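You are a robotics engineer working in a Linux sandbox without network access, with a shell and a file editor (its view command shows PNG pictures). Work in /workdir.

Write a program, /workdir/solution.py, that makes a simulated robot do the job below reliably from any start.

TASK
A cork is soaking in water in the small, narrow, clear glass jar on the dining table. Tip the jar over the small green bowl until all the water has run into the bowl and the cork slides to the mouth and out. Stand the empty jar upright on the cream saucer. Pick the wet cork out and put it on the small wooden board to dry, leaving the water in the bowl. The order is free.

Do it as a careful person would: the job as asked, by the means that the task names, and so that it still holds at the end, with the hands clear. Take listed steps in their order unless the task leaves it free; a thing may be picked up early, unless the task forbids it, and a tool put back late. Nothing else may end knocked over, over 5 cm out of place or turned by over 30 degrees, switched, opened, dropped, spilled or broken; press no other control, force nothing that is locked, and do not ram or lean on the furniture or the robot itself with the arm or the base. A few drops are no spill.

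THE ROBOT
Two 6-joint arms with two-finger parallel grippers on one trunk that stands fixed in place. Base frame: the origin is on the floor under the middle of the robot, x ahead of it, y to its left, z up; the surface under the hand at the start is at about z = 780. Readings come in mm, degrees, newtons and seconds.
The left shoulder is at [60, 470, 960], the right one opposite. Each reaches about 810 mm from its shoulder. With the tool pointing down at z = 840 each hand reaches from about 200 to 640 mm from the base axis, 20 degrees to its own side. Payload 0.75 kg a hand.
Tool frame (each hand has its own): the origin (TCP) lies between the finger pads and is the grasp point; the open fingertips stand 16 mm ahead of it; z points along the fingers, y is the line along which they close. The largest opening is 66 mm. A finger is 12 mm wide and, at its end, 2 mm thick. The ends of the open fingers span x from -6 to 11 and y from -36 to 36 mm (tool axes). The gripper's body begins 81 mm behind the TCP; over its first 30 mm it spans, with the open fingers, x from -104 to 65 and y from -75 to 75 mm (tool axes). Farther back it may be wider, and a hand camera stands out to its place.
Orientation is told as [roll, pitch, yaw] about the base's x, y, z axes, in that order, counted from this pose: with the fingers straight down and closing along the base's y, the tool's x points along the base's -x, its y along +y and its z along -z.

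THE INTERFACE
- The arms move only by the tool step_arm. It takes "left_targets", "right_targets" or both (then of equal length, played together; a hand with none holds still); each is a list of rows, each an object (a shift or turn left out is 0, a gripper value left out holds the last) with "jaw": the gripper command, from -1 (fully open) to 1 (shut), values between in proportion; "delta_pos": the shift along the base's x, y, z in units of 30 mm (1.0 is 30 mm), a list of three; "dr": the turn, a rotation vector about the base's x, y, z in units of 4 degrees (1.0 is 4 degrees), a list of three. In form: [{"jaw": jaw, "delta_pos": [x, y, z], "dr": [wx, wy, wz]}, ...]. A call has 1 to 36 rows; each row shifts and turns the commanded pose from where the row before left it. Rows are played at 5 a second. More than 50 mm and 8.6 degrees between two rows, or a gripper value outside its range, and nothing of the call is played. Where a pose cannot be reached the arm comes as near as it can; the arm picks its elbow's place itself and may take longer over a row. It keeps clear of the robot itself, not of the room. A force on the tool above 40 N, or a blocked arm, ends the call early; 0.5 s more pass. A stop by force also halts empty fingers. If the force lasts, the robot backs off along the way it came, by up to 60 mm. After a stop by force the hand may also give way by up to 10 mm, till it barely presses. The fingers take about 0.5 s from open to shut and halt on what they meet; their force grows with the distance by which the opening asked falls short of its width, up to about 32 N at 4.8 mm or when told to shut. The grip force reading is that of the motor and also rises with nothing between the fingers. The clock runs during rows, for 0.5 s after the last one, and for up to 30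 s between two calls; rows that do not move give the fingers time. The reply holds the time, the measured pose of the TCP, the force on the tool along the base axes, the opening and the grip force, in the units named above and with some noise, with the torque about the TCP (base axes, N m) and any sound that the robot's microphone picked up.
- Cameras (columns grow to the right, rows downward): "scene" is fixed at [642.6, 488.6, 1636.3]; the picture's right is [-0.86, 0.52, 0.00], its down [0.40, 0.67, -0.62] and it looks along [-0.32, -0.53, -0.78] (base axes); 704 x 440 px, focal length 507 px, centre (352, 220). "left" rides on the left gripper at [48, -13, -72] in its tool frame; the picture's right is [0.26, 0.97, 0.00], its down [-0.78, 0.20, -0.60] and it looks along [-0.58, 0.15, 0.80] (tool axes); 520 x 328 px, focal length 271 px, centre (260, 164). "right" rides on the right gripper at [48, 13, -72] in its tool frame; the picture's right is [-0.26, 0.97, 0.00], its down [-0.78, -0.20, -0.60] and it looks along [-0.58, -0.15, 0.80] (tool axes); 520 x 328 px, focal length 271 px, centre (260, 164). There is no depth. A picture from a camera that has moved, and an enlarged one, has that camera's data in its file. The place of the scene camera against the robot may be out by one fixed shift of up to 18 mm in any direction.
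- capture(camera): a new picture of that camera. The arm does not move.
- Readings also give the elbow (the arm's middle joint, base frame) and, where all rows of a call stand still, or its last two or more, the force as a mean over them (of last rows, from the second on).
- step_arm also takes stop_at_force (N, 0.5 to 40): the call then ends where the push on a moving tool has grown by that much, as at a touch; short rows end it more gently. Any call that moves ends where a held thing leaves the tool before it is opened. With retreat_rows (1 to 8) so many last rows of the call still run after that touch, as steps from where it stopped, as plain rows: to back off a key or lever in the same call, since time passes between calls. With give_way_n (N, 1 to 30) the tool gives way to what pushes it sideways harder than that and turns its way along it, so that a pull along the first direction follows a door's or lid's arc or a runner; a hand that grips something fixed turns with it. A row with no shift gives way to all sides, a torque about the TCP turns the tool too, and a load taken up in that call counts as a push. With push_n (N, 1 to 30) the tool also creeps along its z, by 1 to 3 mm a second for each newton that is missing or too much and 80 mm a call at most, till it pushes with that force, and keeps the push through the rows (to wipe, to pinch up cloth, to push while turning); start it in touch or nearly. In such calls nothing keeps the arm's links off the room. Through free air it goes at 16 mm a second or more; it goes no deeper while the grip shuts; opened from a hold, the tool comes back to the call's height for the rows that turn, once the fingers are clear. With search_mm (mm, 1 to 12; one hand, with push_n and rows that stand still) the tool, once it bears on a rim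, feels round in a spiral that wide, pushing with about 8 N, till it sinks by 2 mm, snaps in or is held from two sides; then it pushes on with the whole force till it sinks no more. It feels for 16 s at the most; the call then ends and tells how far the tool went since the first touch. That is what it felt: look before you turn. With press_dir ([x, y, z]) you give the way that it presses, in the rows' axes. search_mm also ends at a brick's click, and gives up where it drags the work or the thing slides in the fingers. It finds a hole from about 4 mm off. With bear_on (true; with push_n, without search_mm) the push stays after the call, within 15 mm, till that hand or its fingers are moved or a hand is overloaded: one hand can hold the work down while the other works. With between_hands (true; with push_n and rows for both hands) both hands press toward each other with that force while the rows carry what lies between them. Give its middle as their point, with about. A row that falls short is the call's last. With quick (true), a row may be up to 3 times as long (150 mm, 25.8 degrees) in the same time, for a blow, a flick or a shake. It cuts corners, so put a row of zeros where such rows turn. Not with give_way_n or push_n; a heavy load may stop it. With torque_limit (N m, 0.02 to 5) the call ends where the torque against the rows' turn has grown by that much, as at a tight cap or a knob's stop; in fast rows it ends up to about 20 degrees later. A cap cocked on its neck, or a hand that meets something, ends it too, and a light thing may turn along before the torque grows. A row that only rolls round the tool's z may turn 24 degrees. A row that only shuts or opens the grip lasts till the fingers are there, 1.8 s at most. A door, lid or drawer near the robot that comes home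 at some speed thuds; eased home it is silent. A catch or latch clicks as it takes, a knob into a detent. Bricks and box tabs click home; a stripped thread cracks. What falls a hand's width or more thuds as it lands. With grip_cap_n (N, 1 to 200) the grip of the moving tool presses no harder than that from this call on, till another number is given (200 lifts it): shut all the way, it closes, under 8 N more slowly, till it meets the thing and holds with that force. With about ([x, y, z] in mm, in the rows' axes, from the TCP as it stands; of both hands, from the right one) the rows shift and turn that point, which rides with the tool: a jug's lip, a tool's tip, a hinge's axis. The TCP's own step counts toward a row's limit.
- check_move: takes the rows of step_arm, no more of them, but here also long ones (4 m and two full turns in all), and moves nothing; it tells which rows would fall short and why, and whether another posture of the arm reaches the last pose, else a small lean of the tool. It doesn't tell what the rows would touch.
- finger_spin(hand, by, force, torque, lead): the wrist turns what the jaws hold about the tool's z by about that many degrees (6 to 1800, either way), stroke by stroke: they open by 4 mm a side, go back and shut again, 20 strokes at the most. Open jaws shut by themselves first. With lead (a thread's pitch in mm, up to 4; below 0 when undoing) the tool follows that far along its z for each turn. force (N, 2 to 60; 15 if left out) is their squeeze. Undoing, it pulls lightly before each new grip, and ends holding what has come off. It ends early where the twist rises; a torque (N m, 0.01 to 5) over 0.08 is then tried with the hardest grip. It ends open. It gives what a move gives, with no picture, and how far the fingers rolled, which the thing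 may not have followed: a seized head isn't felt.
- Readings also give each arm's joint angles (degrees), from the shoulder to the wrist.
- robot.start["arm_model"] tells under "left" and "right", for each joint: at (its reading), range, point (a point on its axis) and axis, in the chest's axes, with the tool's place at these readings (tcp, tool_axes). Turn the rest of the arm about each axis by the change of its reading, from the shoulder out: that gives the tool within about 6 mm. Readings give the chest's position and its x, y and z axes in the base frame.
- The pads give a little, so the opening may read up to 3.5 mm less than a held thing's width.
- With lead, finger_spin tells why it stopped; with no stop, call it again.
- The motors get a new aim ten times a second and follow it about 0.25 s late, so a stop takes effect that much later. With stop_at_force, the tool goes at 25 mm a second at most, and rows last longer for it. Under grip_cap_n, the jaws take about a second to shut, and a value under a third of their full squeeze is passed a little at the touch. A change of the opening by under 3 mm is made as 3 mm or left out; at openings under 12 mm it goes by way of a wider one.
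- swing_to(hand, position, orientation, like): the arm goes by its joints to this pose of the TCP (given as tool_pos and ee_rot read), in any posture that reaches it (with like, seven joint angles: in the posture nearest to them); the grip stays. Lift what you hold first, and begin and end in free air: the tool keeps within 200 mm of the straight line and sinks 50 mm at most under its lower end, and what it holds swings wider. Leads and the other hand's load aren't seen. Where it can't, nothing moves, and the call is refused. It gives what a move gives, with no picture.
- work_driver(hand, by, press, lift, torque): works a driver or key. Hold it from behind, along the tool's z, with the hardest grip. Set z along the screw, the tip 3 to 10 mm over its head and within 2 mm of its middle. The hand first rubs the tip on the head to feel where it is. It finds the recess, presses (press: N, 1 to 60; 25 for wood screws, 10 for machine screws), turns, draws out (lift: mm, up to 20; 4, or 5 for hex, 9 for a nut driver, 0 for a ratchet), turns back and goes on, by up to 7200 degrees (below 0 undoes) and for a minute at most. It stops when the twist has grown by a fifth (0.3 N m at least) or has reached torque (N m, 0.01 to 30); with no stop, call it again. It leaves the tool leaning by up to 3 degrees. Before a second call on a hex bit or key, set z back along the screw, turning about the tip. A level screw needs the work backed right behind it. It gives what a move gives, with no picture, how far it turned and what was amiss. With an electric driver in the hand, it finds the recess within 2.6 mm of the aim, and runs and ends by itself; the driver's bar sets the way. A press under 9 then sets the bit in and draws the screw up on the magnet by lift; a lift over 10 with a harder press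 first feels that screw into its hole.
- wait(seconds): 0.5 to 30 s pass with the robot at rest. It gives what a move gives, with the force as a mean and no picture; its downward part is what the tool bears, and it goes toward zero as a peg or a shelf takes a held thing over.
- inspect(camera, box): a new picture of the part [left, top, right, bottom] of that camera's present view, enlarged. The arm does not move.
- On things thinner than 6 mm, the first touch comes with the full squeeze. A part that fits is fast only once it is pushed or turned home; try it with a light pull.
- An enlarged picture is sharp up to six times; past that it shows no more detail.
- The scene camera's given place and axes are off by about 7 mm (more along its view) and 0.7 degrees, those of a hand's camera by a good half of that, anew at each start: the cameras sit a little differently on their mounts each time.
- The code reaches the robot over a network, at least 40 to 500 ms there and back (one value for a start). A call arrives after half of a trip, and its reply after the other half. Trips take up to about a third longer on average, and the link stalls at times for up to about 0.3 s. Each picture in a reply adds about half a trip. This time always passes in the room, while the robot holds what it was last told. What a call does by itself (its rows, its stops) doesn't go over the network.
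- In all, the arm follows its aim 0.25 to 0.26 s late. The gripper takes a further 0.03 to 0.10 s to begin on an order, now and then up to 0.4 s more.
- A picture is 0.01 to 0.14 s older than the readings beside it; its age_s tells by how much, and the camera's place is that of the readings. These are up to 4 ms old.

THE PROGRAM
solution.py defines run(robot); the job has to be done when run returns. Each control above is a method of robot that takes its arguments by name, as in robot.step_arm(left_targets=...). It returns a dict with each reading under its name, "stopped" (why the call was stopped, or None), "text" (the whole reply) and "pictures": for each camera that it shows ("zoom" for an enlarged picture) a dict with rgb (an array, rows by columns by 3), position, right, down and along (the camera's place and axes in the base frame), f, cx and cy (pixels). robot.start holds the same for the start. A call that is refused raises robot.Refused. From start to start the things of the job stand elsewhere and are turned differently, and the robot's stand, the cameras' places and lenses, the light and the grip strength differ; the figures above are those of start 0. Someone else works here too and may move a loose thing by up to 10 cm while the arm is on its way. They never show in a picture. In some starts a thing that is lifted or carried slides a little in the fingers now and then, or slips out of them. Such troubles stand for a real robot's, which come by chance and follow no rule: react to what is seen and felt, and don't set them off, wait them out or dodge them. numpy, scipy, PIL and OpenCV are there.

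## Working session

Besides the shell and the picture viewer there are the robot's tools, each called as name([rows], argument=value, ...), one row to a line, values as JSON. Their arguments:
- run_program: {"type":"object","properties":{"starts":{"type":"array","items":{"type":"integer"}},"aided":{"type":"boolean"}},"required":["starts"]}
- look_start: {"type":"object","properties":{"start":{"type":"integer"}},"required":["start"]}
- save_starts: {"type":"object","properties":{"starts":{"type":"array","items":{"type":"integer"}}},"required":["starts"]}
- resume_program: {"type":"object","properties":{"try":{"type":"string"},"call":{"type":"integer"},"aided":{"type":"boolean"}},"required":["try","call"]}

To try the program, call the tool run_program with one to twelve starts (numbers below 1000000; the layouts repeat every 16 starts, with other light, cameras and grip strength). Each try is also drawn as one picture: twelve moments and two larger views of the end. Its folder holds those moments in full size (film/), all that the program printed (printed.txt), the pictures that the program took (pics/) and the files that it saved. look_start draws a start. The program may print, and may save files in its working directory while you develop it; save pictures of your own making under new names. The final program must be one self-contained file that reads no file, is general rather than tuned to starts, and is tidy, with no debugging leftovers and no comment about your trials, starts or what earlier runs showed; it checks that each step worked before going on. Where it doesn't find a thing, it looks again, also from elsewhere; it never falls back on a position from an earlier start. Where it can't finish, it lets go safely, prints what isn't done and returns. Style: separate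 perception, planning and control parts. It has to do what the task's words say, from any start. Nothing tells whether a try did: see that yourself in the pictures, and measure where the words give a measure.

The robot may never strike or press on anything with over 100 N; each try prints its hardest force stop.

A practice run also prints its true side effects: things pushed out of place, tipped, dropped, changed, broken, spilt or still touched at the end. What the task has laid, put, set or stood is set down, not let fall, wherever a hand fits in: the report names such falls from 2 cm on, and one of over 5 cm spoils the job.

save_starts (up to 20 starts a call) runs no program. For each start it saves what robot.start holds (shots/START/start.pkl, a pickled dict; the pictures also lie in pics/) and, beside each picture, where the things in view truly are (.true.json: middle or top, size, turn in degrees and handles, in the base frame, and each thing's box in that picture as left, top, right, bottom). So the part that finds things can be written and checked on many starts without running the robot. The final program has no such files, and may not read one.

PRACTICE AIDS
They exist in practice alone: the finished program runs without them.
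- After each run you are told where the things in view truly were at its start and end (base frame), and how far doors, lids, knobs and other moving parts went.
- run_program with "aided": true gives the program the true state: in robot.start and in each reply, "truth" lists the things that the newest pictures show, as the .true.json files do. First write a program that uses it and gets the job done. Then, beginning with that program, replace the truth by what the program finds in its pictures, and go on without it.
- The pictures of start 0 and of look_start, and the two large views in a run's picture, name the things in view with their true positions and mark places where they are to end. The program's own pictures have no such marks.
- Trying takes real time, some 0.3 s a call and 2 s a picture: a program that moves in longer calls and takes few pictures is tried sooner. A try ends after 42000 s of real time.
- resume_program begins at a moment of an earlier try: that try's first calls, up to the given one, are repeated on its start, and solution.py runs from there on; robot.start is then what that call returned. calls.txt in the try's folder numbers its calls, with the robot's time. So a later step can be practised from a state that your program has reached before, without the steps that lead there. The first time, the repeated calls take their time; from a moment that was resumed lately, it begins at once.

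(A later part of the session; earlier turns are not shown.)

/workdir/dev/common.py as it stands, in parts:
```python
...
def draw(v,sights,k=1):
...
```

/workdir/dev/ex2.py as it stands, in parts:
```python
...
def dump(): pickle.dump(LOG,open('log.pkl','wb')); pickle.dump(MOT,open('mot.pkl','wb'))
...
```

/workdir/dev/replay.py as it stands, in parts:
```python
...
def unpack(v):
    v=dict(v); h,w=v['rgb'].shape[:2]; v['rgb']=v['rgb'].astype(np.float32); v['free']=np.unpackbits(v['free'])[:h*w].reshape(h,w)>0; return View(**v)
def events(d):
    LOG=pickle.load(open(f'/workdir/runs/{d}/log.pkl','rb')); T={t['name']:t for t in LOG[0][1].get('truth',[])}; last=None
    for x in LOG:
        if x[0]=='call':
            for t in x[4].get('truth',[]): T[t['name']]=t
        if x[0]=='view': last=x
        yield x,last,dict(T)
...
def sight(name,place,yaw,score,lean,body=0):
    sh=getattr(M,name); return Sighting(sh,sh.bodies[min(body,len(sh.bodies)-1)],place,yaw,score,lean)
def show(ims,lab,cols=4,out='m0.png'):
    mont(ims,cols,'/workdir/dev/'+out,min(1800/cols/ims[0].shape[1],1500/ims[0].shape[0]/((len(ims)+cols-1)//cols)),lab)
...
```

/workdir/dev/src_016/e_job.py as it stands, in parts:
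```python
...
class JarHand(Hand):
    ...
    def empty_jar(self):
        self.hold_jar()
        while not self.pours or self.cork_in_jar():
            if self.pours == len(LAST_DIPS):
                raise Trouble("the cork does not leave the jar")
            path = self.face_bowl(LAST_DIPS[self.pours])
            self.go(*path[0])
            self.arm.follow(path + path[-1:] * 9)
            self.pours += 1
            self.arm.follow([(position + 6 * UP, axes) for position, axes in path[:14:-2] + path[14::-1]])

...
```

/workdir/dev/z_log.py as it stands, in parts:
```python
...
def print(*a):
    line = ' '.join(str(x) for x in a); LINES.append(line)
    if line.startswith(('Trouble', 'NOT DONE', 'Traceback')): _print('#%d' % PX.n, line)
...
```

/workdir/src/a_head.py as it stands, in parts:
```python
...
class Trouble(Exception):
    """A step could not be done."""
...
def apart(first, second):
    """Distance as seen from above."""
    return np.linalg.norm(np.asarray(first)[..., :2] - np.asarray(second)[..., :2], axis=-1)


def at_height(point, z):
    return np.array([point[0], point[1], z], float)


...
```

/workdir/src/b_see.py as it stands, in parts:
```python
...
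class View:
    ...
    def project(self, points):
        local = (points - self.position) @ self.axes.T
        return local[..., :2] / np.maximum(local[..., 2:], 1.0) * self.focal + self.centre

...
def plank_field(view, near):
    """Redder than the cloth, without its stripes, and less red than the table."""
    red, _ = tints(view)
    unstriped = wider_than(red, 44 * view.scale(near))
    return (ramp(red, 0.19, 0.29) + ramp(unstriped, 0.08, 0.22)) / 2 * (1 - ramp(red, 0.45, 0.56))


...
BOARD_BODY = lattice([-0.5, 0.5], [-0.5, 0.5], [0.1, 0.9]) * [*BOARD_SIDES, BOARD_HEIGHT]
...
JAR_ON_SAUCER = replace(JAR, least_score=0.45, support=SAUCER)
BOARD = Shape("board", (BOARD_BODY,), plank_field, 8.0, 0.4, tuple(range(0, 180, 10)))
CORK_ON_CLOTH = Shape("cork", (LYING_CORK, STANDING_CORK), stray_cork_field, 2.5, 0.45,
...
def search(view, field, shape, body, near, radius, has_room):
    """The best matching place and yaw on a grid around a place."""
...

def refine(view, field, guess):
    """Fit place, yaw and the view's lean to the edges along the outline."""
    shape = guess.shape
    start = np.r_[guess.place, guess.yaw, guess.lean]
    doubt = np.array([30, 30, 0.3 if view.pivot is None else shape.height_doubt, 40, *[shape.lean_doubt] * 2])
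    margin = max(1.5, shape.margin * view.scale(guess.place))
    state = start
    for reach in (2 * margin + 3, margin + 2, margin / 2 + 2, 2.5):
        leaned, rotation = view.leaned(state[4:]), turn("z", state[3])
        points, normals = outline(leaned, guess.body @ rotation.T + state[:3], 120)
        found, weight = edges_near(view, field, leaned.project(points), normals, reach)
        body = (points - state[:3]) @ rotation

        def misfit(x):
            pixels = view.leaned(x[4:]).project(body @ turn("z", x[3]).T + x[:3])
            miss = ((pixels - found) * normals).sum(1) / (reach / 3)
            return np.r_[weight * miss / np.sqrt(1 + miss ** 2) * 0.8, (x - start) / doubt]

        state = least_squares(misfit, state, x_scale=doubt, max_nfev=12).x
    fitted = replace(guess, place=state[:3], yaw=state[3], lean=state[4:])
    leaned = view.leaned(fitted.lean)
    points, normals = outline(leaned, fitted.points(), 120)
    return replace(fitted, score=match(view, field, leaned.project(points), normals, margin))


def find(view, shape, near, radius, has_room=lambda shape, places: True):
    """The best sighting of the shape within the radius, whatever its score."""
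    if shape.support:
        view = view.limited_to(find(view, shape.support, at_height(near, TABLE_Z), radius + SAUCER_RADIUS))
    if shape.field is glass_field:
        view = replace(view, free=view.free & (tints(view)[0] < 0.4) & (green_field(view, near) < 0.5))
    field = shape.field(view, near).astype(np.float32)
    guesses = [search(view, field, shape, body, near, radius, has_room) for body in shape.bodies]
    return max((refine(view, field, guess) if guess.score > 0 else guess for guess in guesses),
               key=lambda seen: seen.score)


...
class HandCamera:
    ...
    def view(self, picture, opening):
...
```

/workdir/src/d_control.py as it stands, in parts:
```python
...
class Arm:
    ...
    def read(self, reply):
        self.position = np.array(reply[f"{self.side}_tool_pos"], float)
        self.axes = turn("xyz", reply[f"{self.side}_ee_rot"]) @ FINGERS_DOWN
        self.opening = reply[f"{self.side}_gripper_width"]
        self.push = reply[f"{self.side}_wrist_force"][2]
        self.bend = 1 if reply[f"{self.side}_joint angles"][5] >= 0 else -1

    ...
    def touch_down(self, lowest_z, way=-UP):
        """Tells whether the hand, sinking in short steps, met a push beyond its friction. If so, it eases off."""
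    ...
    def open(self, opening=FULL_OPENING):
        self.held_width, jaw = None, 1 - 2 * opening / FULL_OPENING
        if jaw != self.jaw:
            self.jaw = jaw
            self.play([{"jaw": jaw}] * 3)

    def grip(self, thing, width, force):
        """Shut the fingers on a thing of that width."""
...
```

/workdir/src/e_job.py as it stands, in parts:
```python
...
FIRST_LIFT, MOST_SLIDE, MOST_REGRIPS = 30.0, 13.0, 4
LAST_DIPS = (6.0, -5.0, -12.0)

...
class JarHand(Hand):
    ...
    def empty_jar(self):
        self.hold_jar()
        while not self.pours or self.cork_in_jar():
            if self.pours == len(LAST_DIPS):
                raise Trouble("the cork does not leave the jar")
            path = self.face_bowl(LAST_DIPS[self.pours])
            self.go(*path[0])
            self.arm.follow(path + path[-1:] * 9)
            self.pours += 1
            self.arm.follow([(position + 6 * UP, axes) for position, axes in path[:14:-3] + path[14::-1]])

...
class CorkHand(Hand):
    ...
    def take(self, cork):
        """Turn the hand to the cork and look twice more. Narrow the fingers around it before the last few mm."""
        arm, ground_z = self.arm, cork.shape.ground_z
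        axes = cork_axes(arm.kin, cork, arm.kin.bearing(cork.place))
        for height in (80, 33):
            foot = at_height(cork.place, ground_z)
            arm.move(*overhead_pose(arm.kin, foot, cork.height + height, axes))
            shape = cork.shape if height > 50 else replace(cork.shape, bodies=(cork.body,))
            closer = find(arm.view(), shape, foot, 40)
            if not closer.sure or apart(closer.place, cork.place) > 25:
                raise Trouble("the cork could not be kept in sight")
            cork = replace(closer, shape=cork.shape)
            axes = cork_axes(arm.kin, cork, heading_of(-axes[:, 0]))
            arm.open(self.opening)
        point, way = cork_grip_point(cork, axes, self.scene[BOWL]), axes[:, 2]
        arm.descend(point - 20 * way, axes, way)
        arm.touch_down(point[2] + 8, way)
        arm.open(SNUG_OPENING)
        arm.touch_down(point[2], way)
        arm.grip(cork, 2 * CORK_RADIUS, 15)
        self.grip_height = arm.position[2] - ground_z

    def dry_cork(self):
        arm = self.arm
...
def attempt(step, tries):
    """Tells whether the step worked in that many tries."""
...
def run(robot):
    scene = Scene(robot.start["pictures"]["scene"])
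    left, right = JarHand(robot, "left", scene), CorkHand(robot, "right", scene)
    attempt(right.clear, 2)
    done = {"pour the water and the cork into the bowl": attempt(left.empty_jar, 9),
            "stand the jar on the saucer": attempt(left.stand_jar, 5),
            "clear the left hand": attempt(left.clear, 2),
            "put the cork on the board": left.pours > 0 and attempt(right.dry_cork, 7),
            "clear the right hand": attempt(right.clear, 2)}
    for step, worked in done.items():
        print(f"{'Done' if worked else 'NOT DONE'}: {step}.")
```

View /workdir/dev/m0.png

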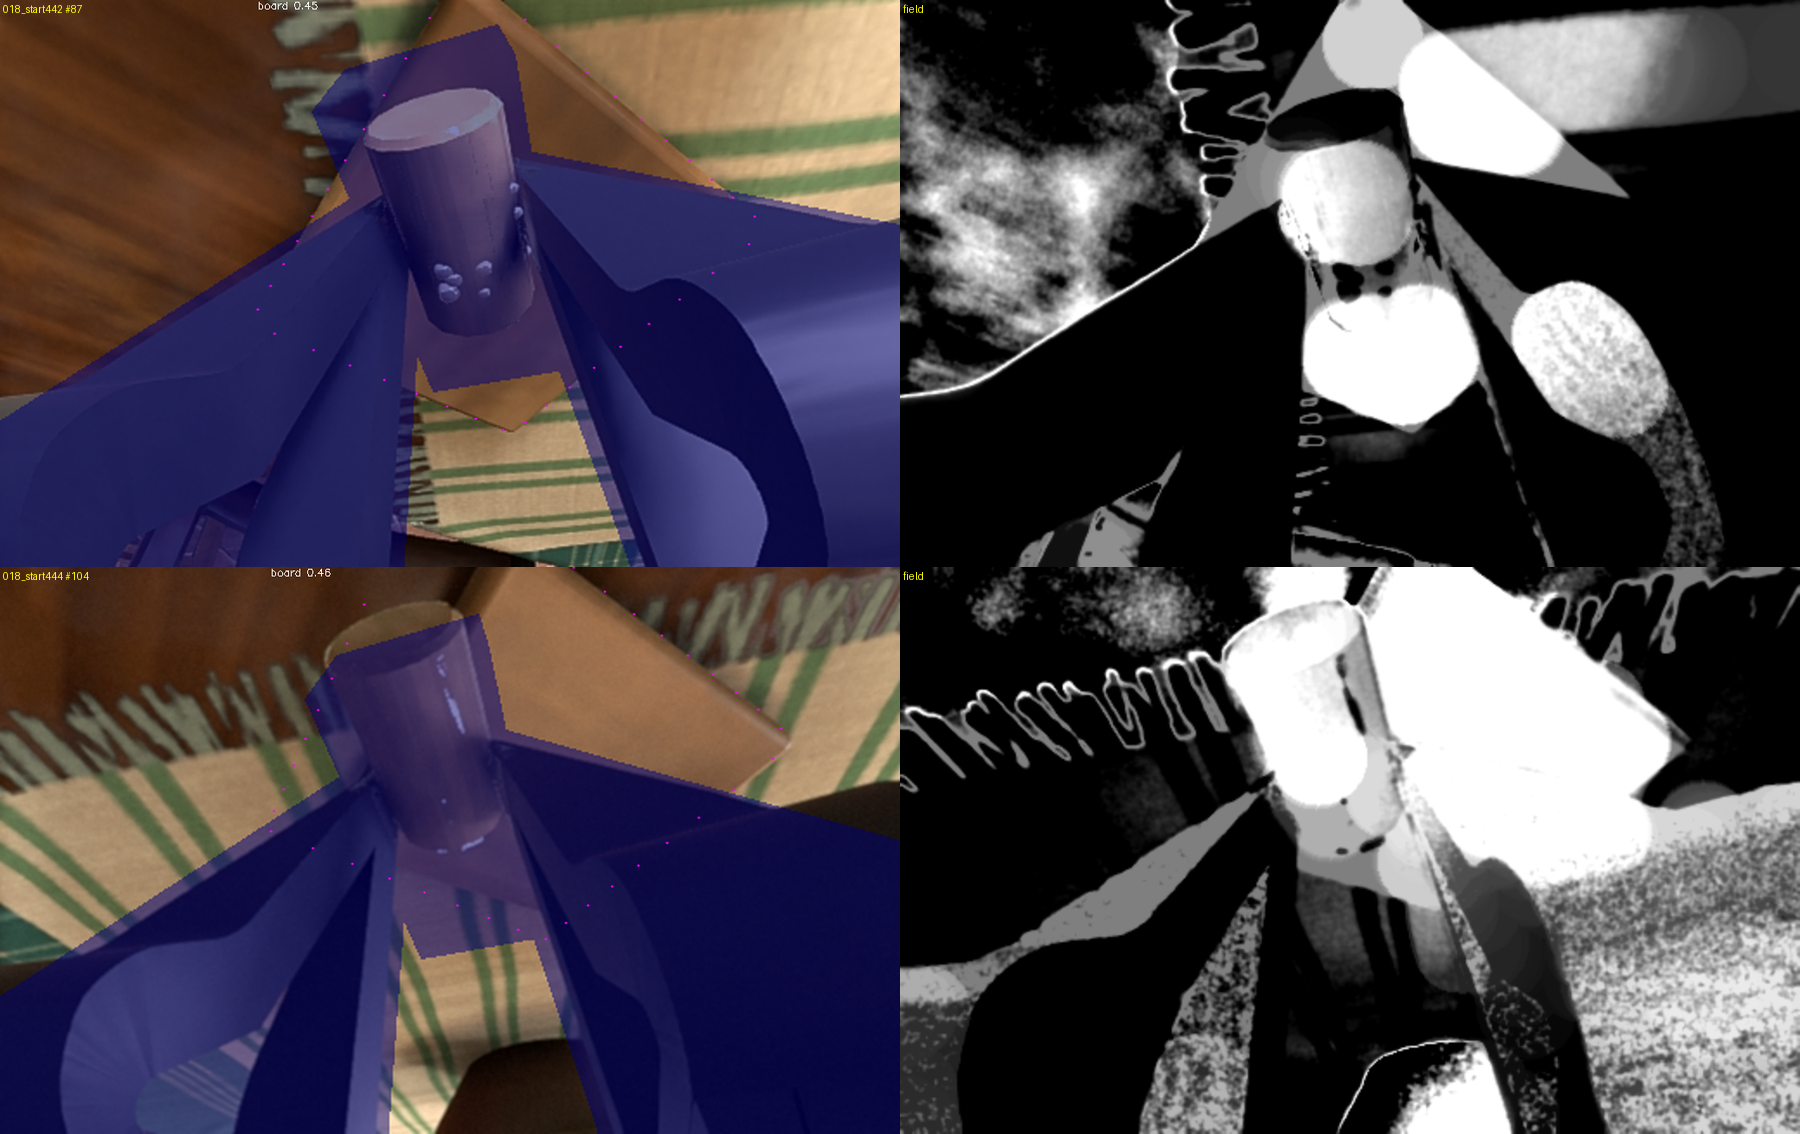

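```bash
cd /workdir; python - <<'E'
import json,glob,collections
for n in range(16):
    f=sorted(glob.glob(f'shots/{n}/pics/*scene.true.json'))[0]; t=json.load(open(f))
    t=t if isinstance(t,list) else t.get('things',t)
    print(n,[(x['name'][:6],x.get('size'),x.get('yaw')) for x in t if x['name'] in('wooden board','saucer','bowl','glass jar')])
E
python - <<'E'
import pickle
L=pickle.load(open('/workdir/runs/018_start444/log.pkl','rb'))
for t in L[0][1]['truth']:
    if t['name']=='wooden board': print(t)
E
```

```text
0 [('glass ', [52.0, 52.0, 95.0], -90.0), ('bowl', [140.0, 133.0, 61.0], -136.0), ('saucer', [150.0, 150.0, 17.0], -90.0), ('wooden', [160.0, 150.0, 20.0], -90.0)]
1 [('glass ', [52.0, 52.0, 95.0], -90.0), ('bowl', [140.0, 133.0, 61.0], -122.0), ('saucer', [150.0, 150.0, 17.0], -90.0), ('wooden', [160.0, 150.0, 20.0], -90.0)]
2 [('glass ', [52.0, 52.0, 95.0], -90.0), ('bowl', [140.0, 133.0, 61.0], -152.0), ('saucer', [150.0, 150.0, 17.0], -90.0), ('wooden', [160.0, 150.0, 20.0], -90.0)]
3 [('glass ', [52.0, 52.0, 95.0], -90.0), ('bowl', [140.0, 133.0, 61.0], 0.0), ('saucer', [150.0, 150.0, 17.0], -90.0), ('wooden', [160.0, 150.0, 20.0], -90.0)]
4 [('glass ', [52.0, 52.0, 95.0], -90.0), ('bowl', [140.0, 133.0, 61.0], 80.0), ('saucer', [150.0, 150.0, 17.0], -90.0), ('wooden', [160.0, 150.0, 20.0], -90.0)]
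5 [('glass ', [52.0, 52.0, 95.0], -90.0), ('bowl', [140.0, 133.0, 61.0], -61.0), ('saucer', [150.0, 150.0, 17.0], -90.0), ('wooden', [160.0, 150.0, 20.0], -90.0)]
6 [('glass ', [52.0, 52.0, 95.0], -90.0), ('bowl', [140.0, 133.0, 61.0], -167.0), ('saucer', [150.0, 150.0, 17.0], -90.0), ('wooden', [160.0, 150.0, 20.0], -90.0)]
7 [('glass ', [52.0, 52.0, 95.0], -90.0), ('bowl', [140.0, 133.0, 61.0], -3.0), ('saucer', [150.0, 150.0, 17.0], -90.0), ('wooden', [160.0, 150.0, 20.0], -90.0)]
8 [('glass ', [52.0, 52.0, 95.0], -90.0), ('bowl', [140.0, 133.0, 61.0], -13.0), ('saucer', [150.0, 150.0, 17.0], -90.0), ('wooden', [160.0, 150.0, 20.0], -90.0)]
9 [('glass ', [52.0, 52.0, 95.0], -90.0), ('bowl', [140.0, 133.0, 61.0], -136.0), ('saucer', [150.0, 150.0, 17.0], -90.0), ('wooden', [160.0, 150.0, 20.0], -90.0)]
10 [('glass ', [52.0, 52.0, 95.0], -90.0), ('bowl', [140.0, 133.0, 61.0], 29.0), ('saucer', [150.0, 150.0, 17.0], -90.0), ('wooden', [160.0, 150.0, 20.0], -90.0)]
11 [('glass ', [52.0, 52.0, 95.0], -90.0), ('bowl', [140.0, 133.0, 61.0], 81.0), ('saucer', [150.0, 150.0, 17.0], -90.0), ('wooden', [160.0, 150.0, 20.0], -90.0)]
12 [('glass ', [52.0, 52.0, 95.0], -90.0), ('bowl', [140.0, 133.0, 61.0], 63.0), ('saucer', [150.0, 150.0, 17.0], -90.0), ('wooden', [160.0, 150.0, 20.0], -90.0)]
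13 [('glass ', [52.0, 52.0, 95.0], -90.0), ('bowl', [140.0, 133.0, 61.0], 160.0), ('saucer', [150.0, 150.0, 17.0], -90.0), ('wooden', [160.0, 150.0, 20.0], -90.0)]
14 [('glass ', [52.0, 52.0, 95.0], -90.0), ('bowl', [140.0, 133.0, 61.0], 74.0), ('saucer', [150.0, 150.0, 17.0], -90.0), ('wooden', [160.0, 150.0, 20.0], -90.0)]
15 [('glass ', [52.0, 52.0, 95.0], -90.0), ('bowl', [140.0, 133.0, 61.0], -119.0), ('saucer', [150.0, 150.0, 17.0], -90.0), ('wooden', [160.0, 150.0, 20.0], -90.0)]
{'name': 'wooden board', 'centre': [470.0, -330.0, 791.0], 'size': [160.0, 150.0, 20.0], 'yaw': -90.0, 'tilt': 0, 'foot_top_z': [781.0, 801.0]}
```

```bash
cd /workdir/dev; python - <<'E'
from replay import *
ims=[];lab=[]
for d in ('018_start444','016_start428','018_start436','018_start445'):
    k=0
    for x,lv,T in events(d):
        if x[0]=='find' and x[2]=='BOARD' and x[3] is None and not lv[6] and k==0:
            s=sight('BOARD',*x[5]); v=unpack(lv[3]); ims.append(draw(v,[s],2)); lab.append(f'{d} #{x[1]}'); k=1
show(ims,lab,2)
E
```

```text
(no output)
```

View /workdir/dev/m0.png

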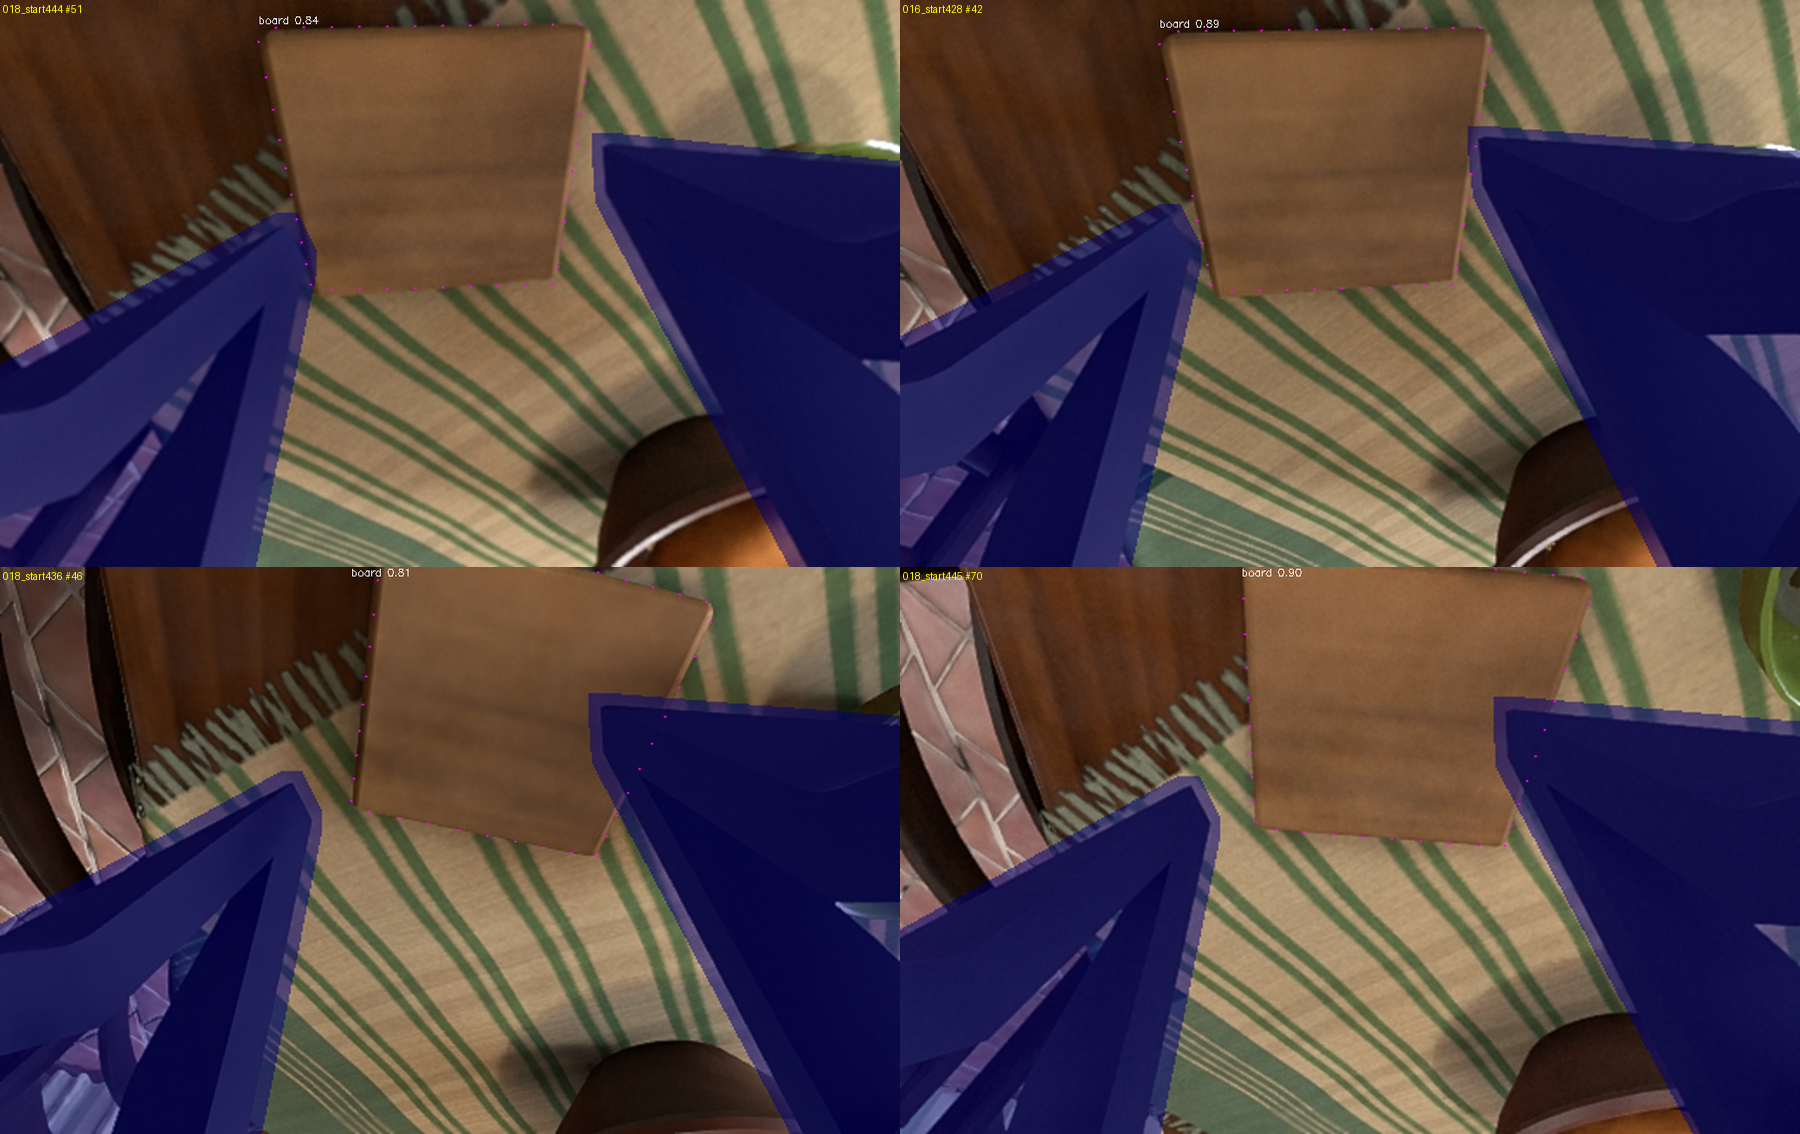

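```bash
cd /workdir/dev; python - <<'E'
from replay import *
ims=[];lab=[]
for d,ns in (('018_start444',(51,78,104,118)),('016_start428',(42,98))):
    for x,lv,T in events(d):
        if x[0]=='find' and x[2]=='BOARD' and x[3] is None and x[1] in ns:
            v=unpack(lv[3]); c=np.array(T['wooden board']['centre']); g=np.arange(-150,150,.5)
            P=np.stack([c[0]-g[:,None]+0*g,c[1]-g[None]+0*g[:,None],801+0*g[:,None]+0*g],-1)
            im=cv2.remap(np.clip(v.rgb,0,255),v.project(P).astype(np.float32),None,cv2.INTER_LINEAR); im=((im/255)**.7*255).astype(np.uint8)
            cv2.rectangle(im,(300-160,300-150),(300+160,300+150),(255,0,255),1)
            ims.append(im); lab.append(f'{d} #{x[1]}'); print(d,x[1],v.position,lv[4][0],lv[4][1][:,2])
show(ims,lab,3)
E
```

```text
018_start444 51 [ 365.2 -350.7 1046.6] [ 416.2 -347.   972.2] [ 0.  0. -1.]
018_start444 78 [ 373.1 -367.9 1058.3] [ 423.5 -365.   983.5] [-0.  0. -1.]
018_start444 104 [ 381.  -457.3  961.7] [ 428.9 -421.5  894.1] [ 0.1  0.1 -1. ]
018_start444 118 [ 363.5 -382.5 1047. ] [ 416.2 -383.5  973.5] [ 0. -0. -1.]
016_start428 42 [ 363.2 -351.3 1046.1] [ 413.8 -351.3  969.1] [ 0.  0. -1.]
016_start428 98 [ 347.4 -362.4  962. ] [ 398.5 -367.3  885.1] [ 0. -0. -1.]
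```

View /workdir/dev/m0.png

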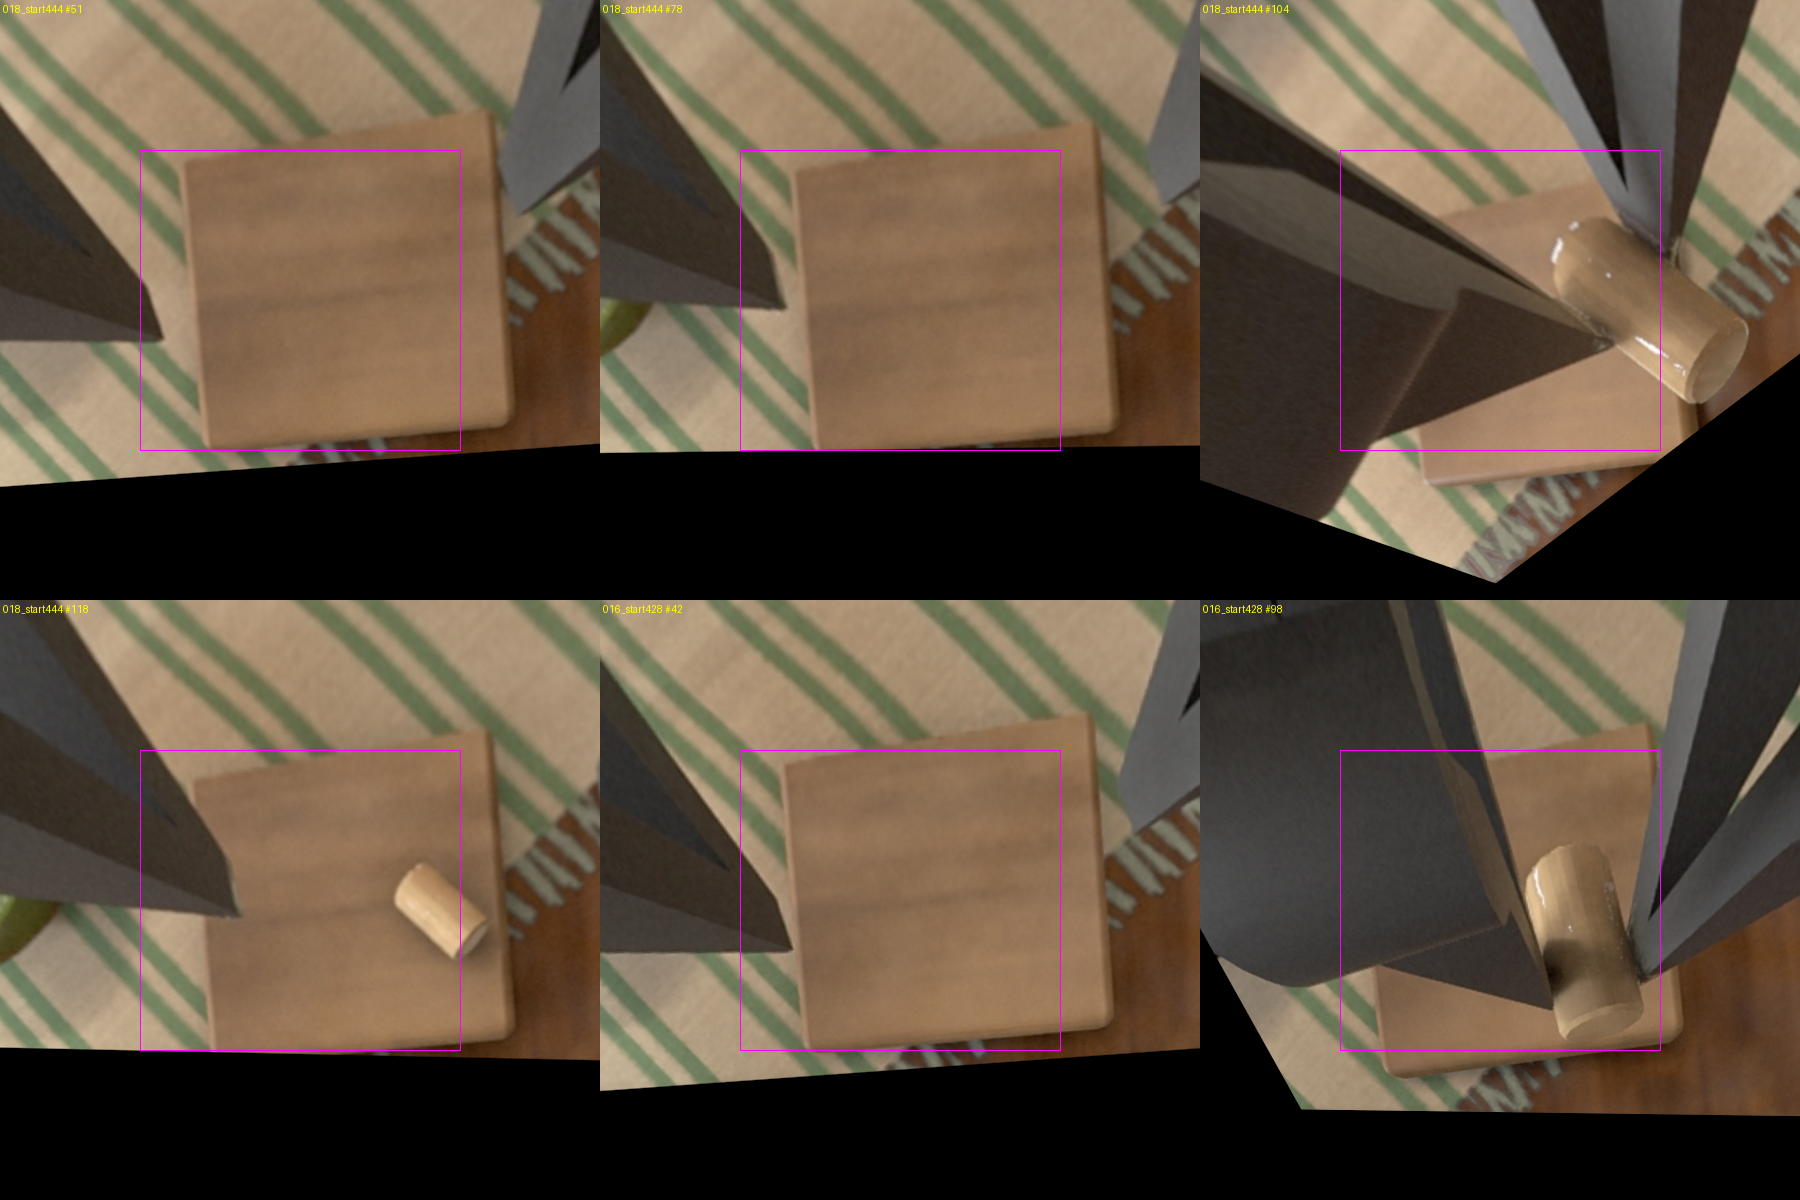

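```bash
cd /workdir/dev; cat > t_bfit.py <<'E'
from replay import *
import inspect
data=[]
for d in sorted(x for x in os.listdir('../runs') if x[:3] in('015','016','018')):
    if not os.path.exists(f'../runs/{d}/log.pkl'): continue
    k=0
    for x,lv,T in events(d):
        if x[0]=='find' and x[2]=='BOARD' and x[3] is None and (lv[6] or k==0):
            k=1; v=unpack(lv[3]); near,radius=x[4][:2]; f=plank_field(v,near).astype(np.float32)
            g=search(v,f,BOARD,BOARD_BODY,near,radius,lambda s,p:True); data.append((d,lv[6],v,f,g,np.array(T['wooden board']['centre'])))
pickle.dump(data,open('/tmp/bfit.pkl','wb'))
E
python t_bfit.py; cat > t_bfit2.py <<'E'
from replay import *
data=pickle.load(open('/tmp/bfit.pkl','rb'))
src=open('/workdir/src/b_see.py').read(); src=src[src.index('def refine'):src.index('def find(')]
def trial(name,rep=(),**kw):
    s=src
    for a,b in rep: assert a in s; s=s.replace(a,b)
    env=dict(M.__dict__); exec(s,env); R={True:[],False:[]}; sp=[]
    for d,held,v,f,g,tb in data:
        r=env['refine'](v,f,replace(g,shape=replace(BOARD,**kw))); R[held].append((apart(r.place,tb),r.score))
        if d[-3:] in('444','428'): sp.append('%s%.0f(%.1f,%.1f)'%('H'*held,apart(r.place,tb),*r.lean))
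    print('%-14s'%name,*['%s mean %.1f 2nd %.0f max %.0f score %.2f min %.2f |'%(h,np.mean(R[h],0)[0],np.sort(np.array(R[h])[:,0])[-2],np.max(R[h],0)[0],np.mean(R[h],0)[1],np.min(R[h],0)[1]) for h in (False,True)],*sp)
sched="(2 * margin + 3, margin + 2, margin / 2 + 2, 2.5)"
trial('base')
trial('lean4',lean_doubt=4.)
trial('more',[(sched,"(2 * margin + 3, 2 * margin + 3, margin + 2, margin+2, margin / 2 + 2, margin/2+2, 2.5)")])
trial('more lean4',[(sched,"(2 * margin + 3, 2 * margin + 3, margin + 2, margin+2, margin / 2 + 2, margin/2+2, 2.5)")],lean_doubt=4.)
trial('nfev',[("max_nfev=12","max_nfev=40")])
trial('z4 lean4',lean_doubt=4.,height_doubt=4.)
trial('z2 lean6',lean_doubt=6.,height_doubt=3.)
E
python t_bfit2.py
```

```text
base           False mean 7.0 2nd 19 max 19 score 0.82 min 0.68 | True mean 7.1 2nd 12 max 40 score 0.73 min 0.49 | 19(1.5,1.8) H11(-0.9,-2.2) 19(1.3,2.3) H40(1.6,-1.5)
lean4          False mean 5.8 2nd 15 max 15 score 0.83 min 0.67 | True mean 7.6 2nd 11 max 42 score 0.74 min 0.49 | 6(5.4,2.8) H11(-0.6,-2.5) 7(5.1,3.4) H42(-1.5,-0.2)
more           False mean 7.1 2nd 20 max 21 score 0.82 min 0.68 | True mean 7.1 2nd 11 max 40 score 0.73 min 0.49 | 21(0.9,1.7) H9(-0.1,-2.2) 20(1.0,2.2) H40(1.6,-1.4)
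more lean4     False mean 5.8 2nd 15 max 15 score 0.83 min 0.67 | True mean 7.6 2nd 12 max 40 score 0.74 min 0.48 | 5(5.6,2.9) H11(-0.5,-2.6) 7(5.1,3.3) H40(2.4,-2.6)
nfev           False mean 7.0 2nd 19 max 19 score 0.82 min 0.68 | True mean 7.1 2nd 12 max 41 score 0.73 min 0.49 | 19(1.5,1.8) H11(-0.9,-2.2) 19(1.3,2.3) H41(1.6,-1.5)
z4 lean4       False mean 6.3 2nd 17 max 20 score 0.83 min 0.68 | True mean 7.6 2nd 12 max 44 score 0.73 min 0.51 | 5(5.5,2.6) H11(-1.4,-2.3) 6(5.5,3.4) H44(-2.4,-0.4)
z2 lean6       False mean 6.2 2nd 18 max 28 score 0.83 min 0.67 | True mean 7.9 2nd 15 max 40 score 0.74 min 0.50 | 3(6.1,2.7) H13(-2.5,-2.1) 4(6.6,3.4) H40(-0.9,-6.8)
```

```bash
cd /workdir; grep -v "find jar 0.[0-6]" runs/018_start439/log.txt | sed -n 14,75p | cut -c1-170; cat dev/x_slide.py
```

```text
#6   find jar 0.99 b0 [480.4  -1.8 782.8] yaw -4 lean [ 2.  -0.2] moved [ 35.5 -14.6   1.8] 0.30s
#7 l t=17.8 n=3 [480.4  -1.8 952.8] err [-0.7  0.1 -1.8] dq [ 0.1  0.1  0.2 -0.7  0.   0.5] way -+--++ F [-9.1, 12.8, 2.8] w 65.9
#8   find jar 0.90 b0 [476.1  -2.4 783.2] yaw -1 lean [-1.1 -0.2] moved [-4.3 -0.7  0.4] 0.32s
#9 l t=20.5 n=2 [476.1  -2.4 908.2] err [2.6 0.5 2.4] dq [-0.2 -0.  -0.4  0.3 -0.1 -0.2] way +++-++ F [2.9, -2.7, 4.9] w 65.9
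#10   find jar 0.82 b0 [473.3   2.  781.1] yaw 2 lean [-1.  -0.1] moved [-2.7  4.4 -2.2] 0.33s
#11 l t=23.2 n=1 [473.3   2.  907.6] err [-0.5 -0.2 -3.3] dq [ 0.   0.3 -0.1  0.5 -0.1 -0.8] way +-+-++ F [10.0, -14.4, -7.0] w 65.9
#12 l t=25.8 n=7 [473.3   2.  846.1] err [-0.5 -1.7  1.9] dq [-0.  -0.2 -0.  -0.1  0.4  0.1] way +++-++ F [-0.6, 0.9, 5.7] w 65.9
      true glass jar [467.  14. 828.] tilt 0 yaw -93.0
      true cork [467.  14. 810.] tilt 38 yaw -39.0
#13 jaw 47.0 32.7 [472.7, 0.4, 847.6]
      true glass jar [463.  14. 829.] tilt 0 yaw -85.0
      true cork [463.  14. 811.] tilt 37 yaw -69.0
#14 l t=29.4 n=2 [472.7   0.4 877.6] err [ 0.  -2.4  0.7] dq [ 0.   0.1 -0.3 -0.3  0.3  0.3] way +--+-- F [1.5, 0.0, -6.5] w 46.1
#15   find jar 0.82 b0 [465.4  -0.4 781.3] yaw -5 lean [ 0.9 -0.9] moved [-6.4  2.5 -8.4] 0.08s
#15   find jar 0.84 b0 [465.2  -0.6 781. ] yaw 3 lean [ 1.7 -1.1] moved [-6.6  2.4 -4.7] 0.07s
#15   find jar 0.82 b0 [465.5  -0.6 780.8] yaw 0 lean [ 2.  -1.5] moved [-6.3  2.4 -0.9] 0.07s
      true glass jar [462.  16. 829.] tilt 1 yaw -85.0
      true cork [462.  16. 811.] tilt 37 yaw -70.0
#16 l t=32.4 n=1 [472.7   0.4 878.3] err [-1.  -1.1 -0.7] dq [ 0.1  0.1 -0.1  0.2  0.1 -0.2] way +-++-- F [10.5, -14.8, -9.5] w 46.1
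#17 l t=33.9 n=2 [472.7   0.4 874.3] err [-0.9 -0.4  3.2] dq [ 0.  -0.4  0.4 -1.1  0.2  1.1] way +++--+ F [3.2, -3.3, 4.4] w 46.1
#18 l t=35.5 n=2 [472.7   0.4 870.3] err [-0.4 -1.2  6.7] dq [ 0.1 -0.7  0.1 -0.4  0.1  0.2] way ++---+ F [-6.1, 9.1, 6.5] w 46.1
      true glass jar [464.  14. 829.] tilt 0 yaw -85.0
      true cork [464.  14. 811.] tilt 37 yaw -70.0
#19 l t=37.0 n=2 [472.7   0.4 866.3] err [ 0.3 -2.2 10.4] dq [ 0.1 -0.9  0.  -0.6  0.1  0.2] way ++---+ F [-5.2, 6.3, 7.8] w 46.1
#20 l t=38.5 n=2 [472.7   0.4 862.3] err [ 1.3 -3.  14.1] dq [ 0.1 -1.1 -0.1 -1.1 -0.   0.7] way ++---+ F [-1.5, 2.9, 7.5] w 46.1
   TEXT stopped in row 2 (left hand): the force on the tool passed its limit at 40 N (the readings are from after the stop); the commanded pose is now the measured one ['
      true glass jar [465.  14. 831.] tilt 0 yaw -85.0
      true cork [465.  14. 813.] tilt 36 yaw -75.0
#22 jaw 46.1 33.1 [473.8, -2.1, 878.4]
#22 l t=41.7 n=1 [472.7   0.4 876.4] err [ 1.1 -2.5  2. ] dq [ 0.1  0.2  0.2 -5.4 -0.1  5.5] way +--+-- F [-0.8, 0.5, 1.3] w 46.1
      true glass jar [465.  15. 828.] tilt 0 yaw -86.0
      true cork [465.  15. 810.] tilt 38 yaw -70.0
#23 jaw 65.9 0.1 [473.0, -2.2, 877.3]
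#24 l t=45.6 n=5 [440.4  16.3 917.3] err [ 3.4 -2.5 16.6] dq [-0.3 -1.2 -0.8  1.1  0.3 -1.8] way +-++-- F [10.4, -13.1, -7.7] w 65.9
#25 l t=47.2 n=2 [443.8  13.8 951. ] err [-0.4 -0.8 -2.3] dq [ 0.1  0.3 -0.1 -0.3 -0.   0.4] way +--+-- F [0.7, 0.9, -8.1] w 65.9
Trouble: the jar slid in the fingers.
#26 l t=48.9 n=2 [443.4  13.  976. ] err [ 0.  -0.4 -0.2] dq [ 0.1  0.1 -0.1 -0.4 -0.1  0.4] way +--+-- F [0.9, 0.9, -8.3] w 65.9
#27 l t=50.8 n=3 [ 473.8   -2.1 1026. ] err [-1.8  0.3  0.4] dq [ 0.3 -0.2  0.1 -0.3 -0.5  0.3] way -+-+-- F [-10.5, 15.0, -2.7] w 65.9
#28   find jar 0.87 b0 [468.9  -9.5 786.7] yaw 3 lean [0.2 2.6] moved [-4.9 -7.4  5.7] 0.27s
#29 l t=53.7 n=3 [468.9  -9.5 956.7] err [0.4 2.8 1.4] dq [-0.1 -0.3  0.1  0.4 -0.6 -0.3] way +++-++ F [2.1, -2.4, 5.8] w 65.9
#30   find jar 0.84 b0 [470.3  -0.9 784.9] yaw -3 lean [ 3.1 -0.1] moved [ 1.5  8.5 -1.8] 0.28s
#31 l t=56.1 n=2 [470.3  -0.9 909.9] err [-2.5 -1.  -1.3] dq [ 0.1 -0.1  0.4 -0.   0.7  0. ] way -++-++ F [1.8, -3.5, 4.2] w 65.9
#32   find jar 0.85 b0 [467.7  -0.5 781.6] yaw -0 lean [ 2.3 -0.9] moved [-2.7  0.4 -3.3] 0.31s
#33 l t=59.6 n=7 [467.7  -0.5 846.6] err [-0.4  1.6  0. ] dq [-0.2 -0.3  0.6 -1.2  0.4  1.2] way +++--+ F [3.2, -2.0, 4.1] w 65.9
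      true glass jar [463.  13. 828.] tilt 1 yaw -86.0
      true cork [463.  13. 810.] tilt 36 yaw -72.0
#34 jaw 47.5 33.2 [467.1, 1.2, 845.8]
      true glass jar [461.  15. 849.] tilt 1 yaw -86.0
      true cork [461.  16. 832.] tilt 37 yaw -71.0
#35 l t=62.8 n=2 [467.1   1.2 875.8] err [-1.   0.6 -7.3] dq [ 0.   0.6  0.1 -0.2  0.1  0.3] way +--+-- F [-0.9, -0.5, -9.5] w 47.5
      true glass jar [408.  10. 887.] tilt 0 yaw -97.0
      true cork [409.  11. 869.] tilt 37 yaw -82.0
#37 l t=66.7 n=5 [407.9  -2.2 901. ] err [2.5 1.1 4. ] dq [-0.3 -0.4 -0.3  2.4  0.1 -2.4] way +-+-++ F [8.1, -12.9, -10.4] w 47.5
#38   find jar 0.89 b0 [407.2  -0.9 836.6] yaw 3 lean [ 1.  -2.2] moved [-2.1  0.5 -3. ] 0.06s
#38   find jar 0.89 b0 [407.4  -1.  836.4] yaw 3 lean [ 1.  -2.1] moved [-2.   0.4  0.9] 0.06s
#38   find bowl 0.95 b0 [ 389.2 -122.   783.7] yaw 59 lean [ 0.1 -0. ] moved [-18.5  12.2  -1.2] 0.11s
      true glass jar [388.  20. 886.] tilt 0 yaw -98.0
      true cork [389.  20. 868.] tilt 38 yaw -81.0
#39 l t=69.9 n=2 [391.3  10.  901. ] err [-1.4 -0.   1.4] dq [-0.  -0.3  0.2  0.2  0.5 -0.1] way +-+--+ F [9.8, -13.5, -8.5] w 47.5
#40   find jar 0.89 b0 [386.3   9.9 834.2] yaw -2 lean [ 0.9 -2.2] moved [-2.2  0.5 -2.9] 0.07s
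#40   find jar 0.87 b0 [386.4   9.9 834. ] yaw -2 lean [ 1.  -2.2] moved [-2.1  0.5  1. ] 0.06s
#40   find bowl 0.86 b0 [ 387.4 -121.1  779.5] yaw 59 lean [ 0.  -0.1] moved [-1.7  0.8 -4.2] 0.13s


# ---------------- development: let the jar stay behind at the first lift
_grip, _rise = Arm.grip, Arm.rise
SLID = []
def rise(s, z):
    if s.side == 'left' and s.holding and not SLID and int(s.robot.start['left_tool_pos'][0] * 10) % 3 == 0:
        SLID.append(1); print('FORCED SLIDE'); held = s.held_width; s.held_width = None
        s.jaw = 1 - 2 * 60 / FULL_OPENING; s.play([{"jaw": s.jaw}] * 3)
        _rise(s, z - 5 * (int(abs(s.position[0]) * 10) % 3))
        s.jaw = 1.0; s.play([{"jaw": s.jaw}] * 3, grip_cap_n=30); s.held_width = s.opening
        return s.move(at_height(s.position, z), s.axes, 16.0)
    return _rise(s, z)
Arm.rise = rise
```

```bash
cd /workdir; cp -r src dev/src_018; python - <<'E'
import re
def sub(f,a,b):
    s=open(f).read(); assert s.count(a)==1,(f,a); open(f,'w').write(s.replace(a,b))
sub('src/b_see.py','plank_field, 8.0, 0.4, tuple(range(0, 180, 10)))','plank_field, 8.0, 0.4, tuple(range(0, 180, 10)), lean_doubt=4.0)')
sub('src/e_job.py','path[:14:-3]','path[:14:-2]')
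sub('src/e_job.py','''        """Turn the hand to the cork and look twice more. Narrow the fingers around it before the last few mm."""''',
'''        """Turn the hand to the cork and look twice more. Narrow the fingers around it, and see that it stays."""''')
sub('src/e_job.py','''        arm.touch_down(point[2], way)
        arm.grip(cork''','''        arm.touch_down(point[2], way)
        last = find(arm.view(), cork.shape, at_height(cork.place, ground_z), 40)
        if last.sure and apart(last.place, cork.place) > MOST_DRIFT:
            raise Trouble("the cork moved from between the fingers")
        arm.grip(cork''')
sub('src/e_job.py','LAST_DIPS = ','MOST_DRIFT = 12.0\nLAST_DIPS = ')
sub('src/e_job.py','attempt(right.dry_cork, 7)','attempt(right.dry_cork, 9)')
E
dev/build.sh dev; cd dev; python mock.py 4 | tail -20
```

```text
1226 solution.py
#72 r t=108.7 n=2 [ 419.  -280.4  822.7] err [-0.1 -0.1  0.3] dq [-0.   0.  -0.1 -0.   0.2 -0. ] way -++--- F [0, 0, 5] w 21
#73 r t=110.0 n=2 [ 419.  -280.4  818.7] err [-0.1 -0.1  1.3] dq [-0.  -0.1 -0.1 -0.   0.3  0. ] way -++--- F [0, 0, np.float64(5.947626038253816)] w 21
#74 r t=111.3 n=2 [ 419.  -280.4  814.7] err [-0.1 -0.1  5.3] dq [-0.  -0.6 -0.3 -0.   1.   0. ] way -++--- F [0, 0, np.float64(9.95057425507764)] w 21
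#75 r t=112.4 n=1 [ 419.  -280.4  820. ] err [-2.1 -1.1  0. ] dq [-0.   0.  -0.1 -0.   0.8 -0. ] way -++--- F [0, 0, np.float64(9.933651758728047)] w 21
#76 jaw 40.0 0 [ 416.9 -281.5  820. ]
#77 r t=115.6 n=5 [ 417.5 -281.2  880. ] err [-0.3 -0.1 -1.4] dq [ 0.   0.2 -0.   0.   0.  -0. ] way ----+- F [0, 0, 5] w 40.0
#78 r t=117.5 n=5 [ 417.2 -281.3  951. ] err [-0.  0.  0.] dq [-0. -0.  0.  0. -0. -0.] way ----+- F [0, 0, 5] w 40.0
#79 jaw 66.0 0 [ 417.2 -281.3  951. ]
#80 r t=122.1 n=11 [ 373.  -304.6  971. ] err [ 0.  -0.1  0.4] dq [-0.  -0.  -0.1  0.   0.1  0. ] way --+--- F [0, 0, 5] w 66.0
#81   find board 0.90 b0 [ 419.5 -281.2  779.8] yaw 148 lean [0. 0.] moved [ 0.6 -0.9 -1.2] 0.00s
#82   find cork 0.90 b0 [ 419.2 -279.5  801.6] yaw 148 lean [0. 0.] moved [-0.4  1.7  0.6] 0.00s
#83 r t=123.7 n=2 [ 373.  -304.7  991. ] err [ 0.   0.  -0.4] dq [-0.  -0.   0.1  0.  -0.1 -0. ] way ----+- F [0, 0, 5] w 66.0
#84 r t=125.4 n=4 [ 412.2 -395.1 1041. ] err [-0.3  0.1  1.3] dq [ 0.  -0.2  0.   0.  -0.  -0.1] way -+--+- F [0, 0, 5] w 66.0
Done: pour the water and the cork into the bowl.
Done: stand the jar on the saucer.
Done: clear the left hand.
Done: put the cork on the board.
Done: clear the right hand.

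4 clock 125 calls 62 pics 22
```

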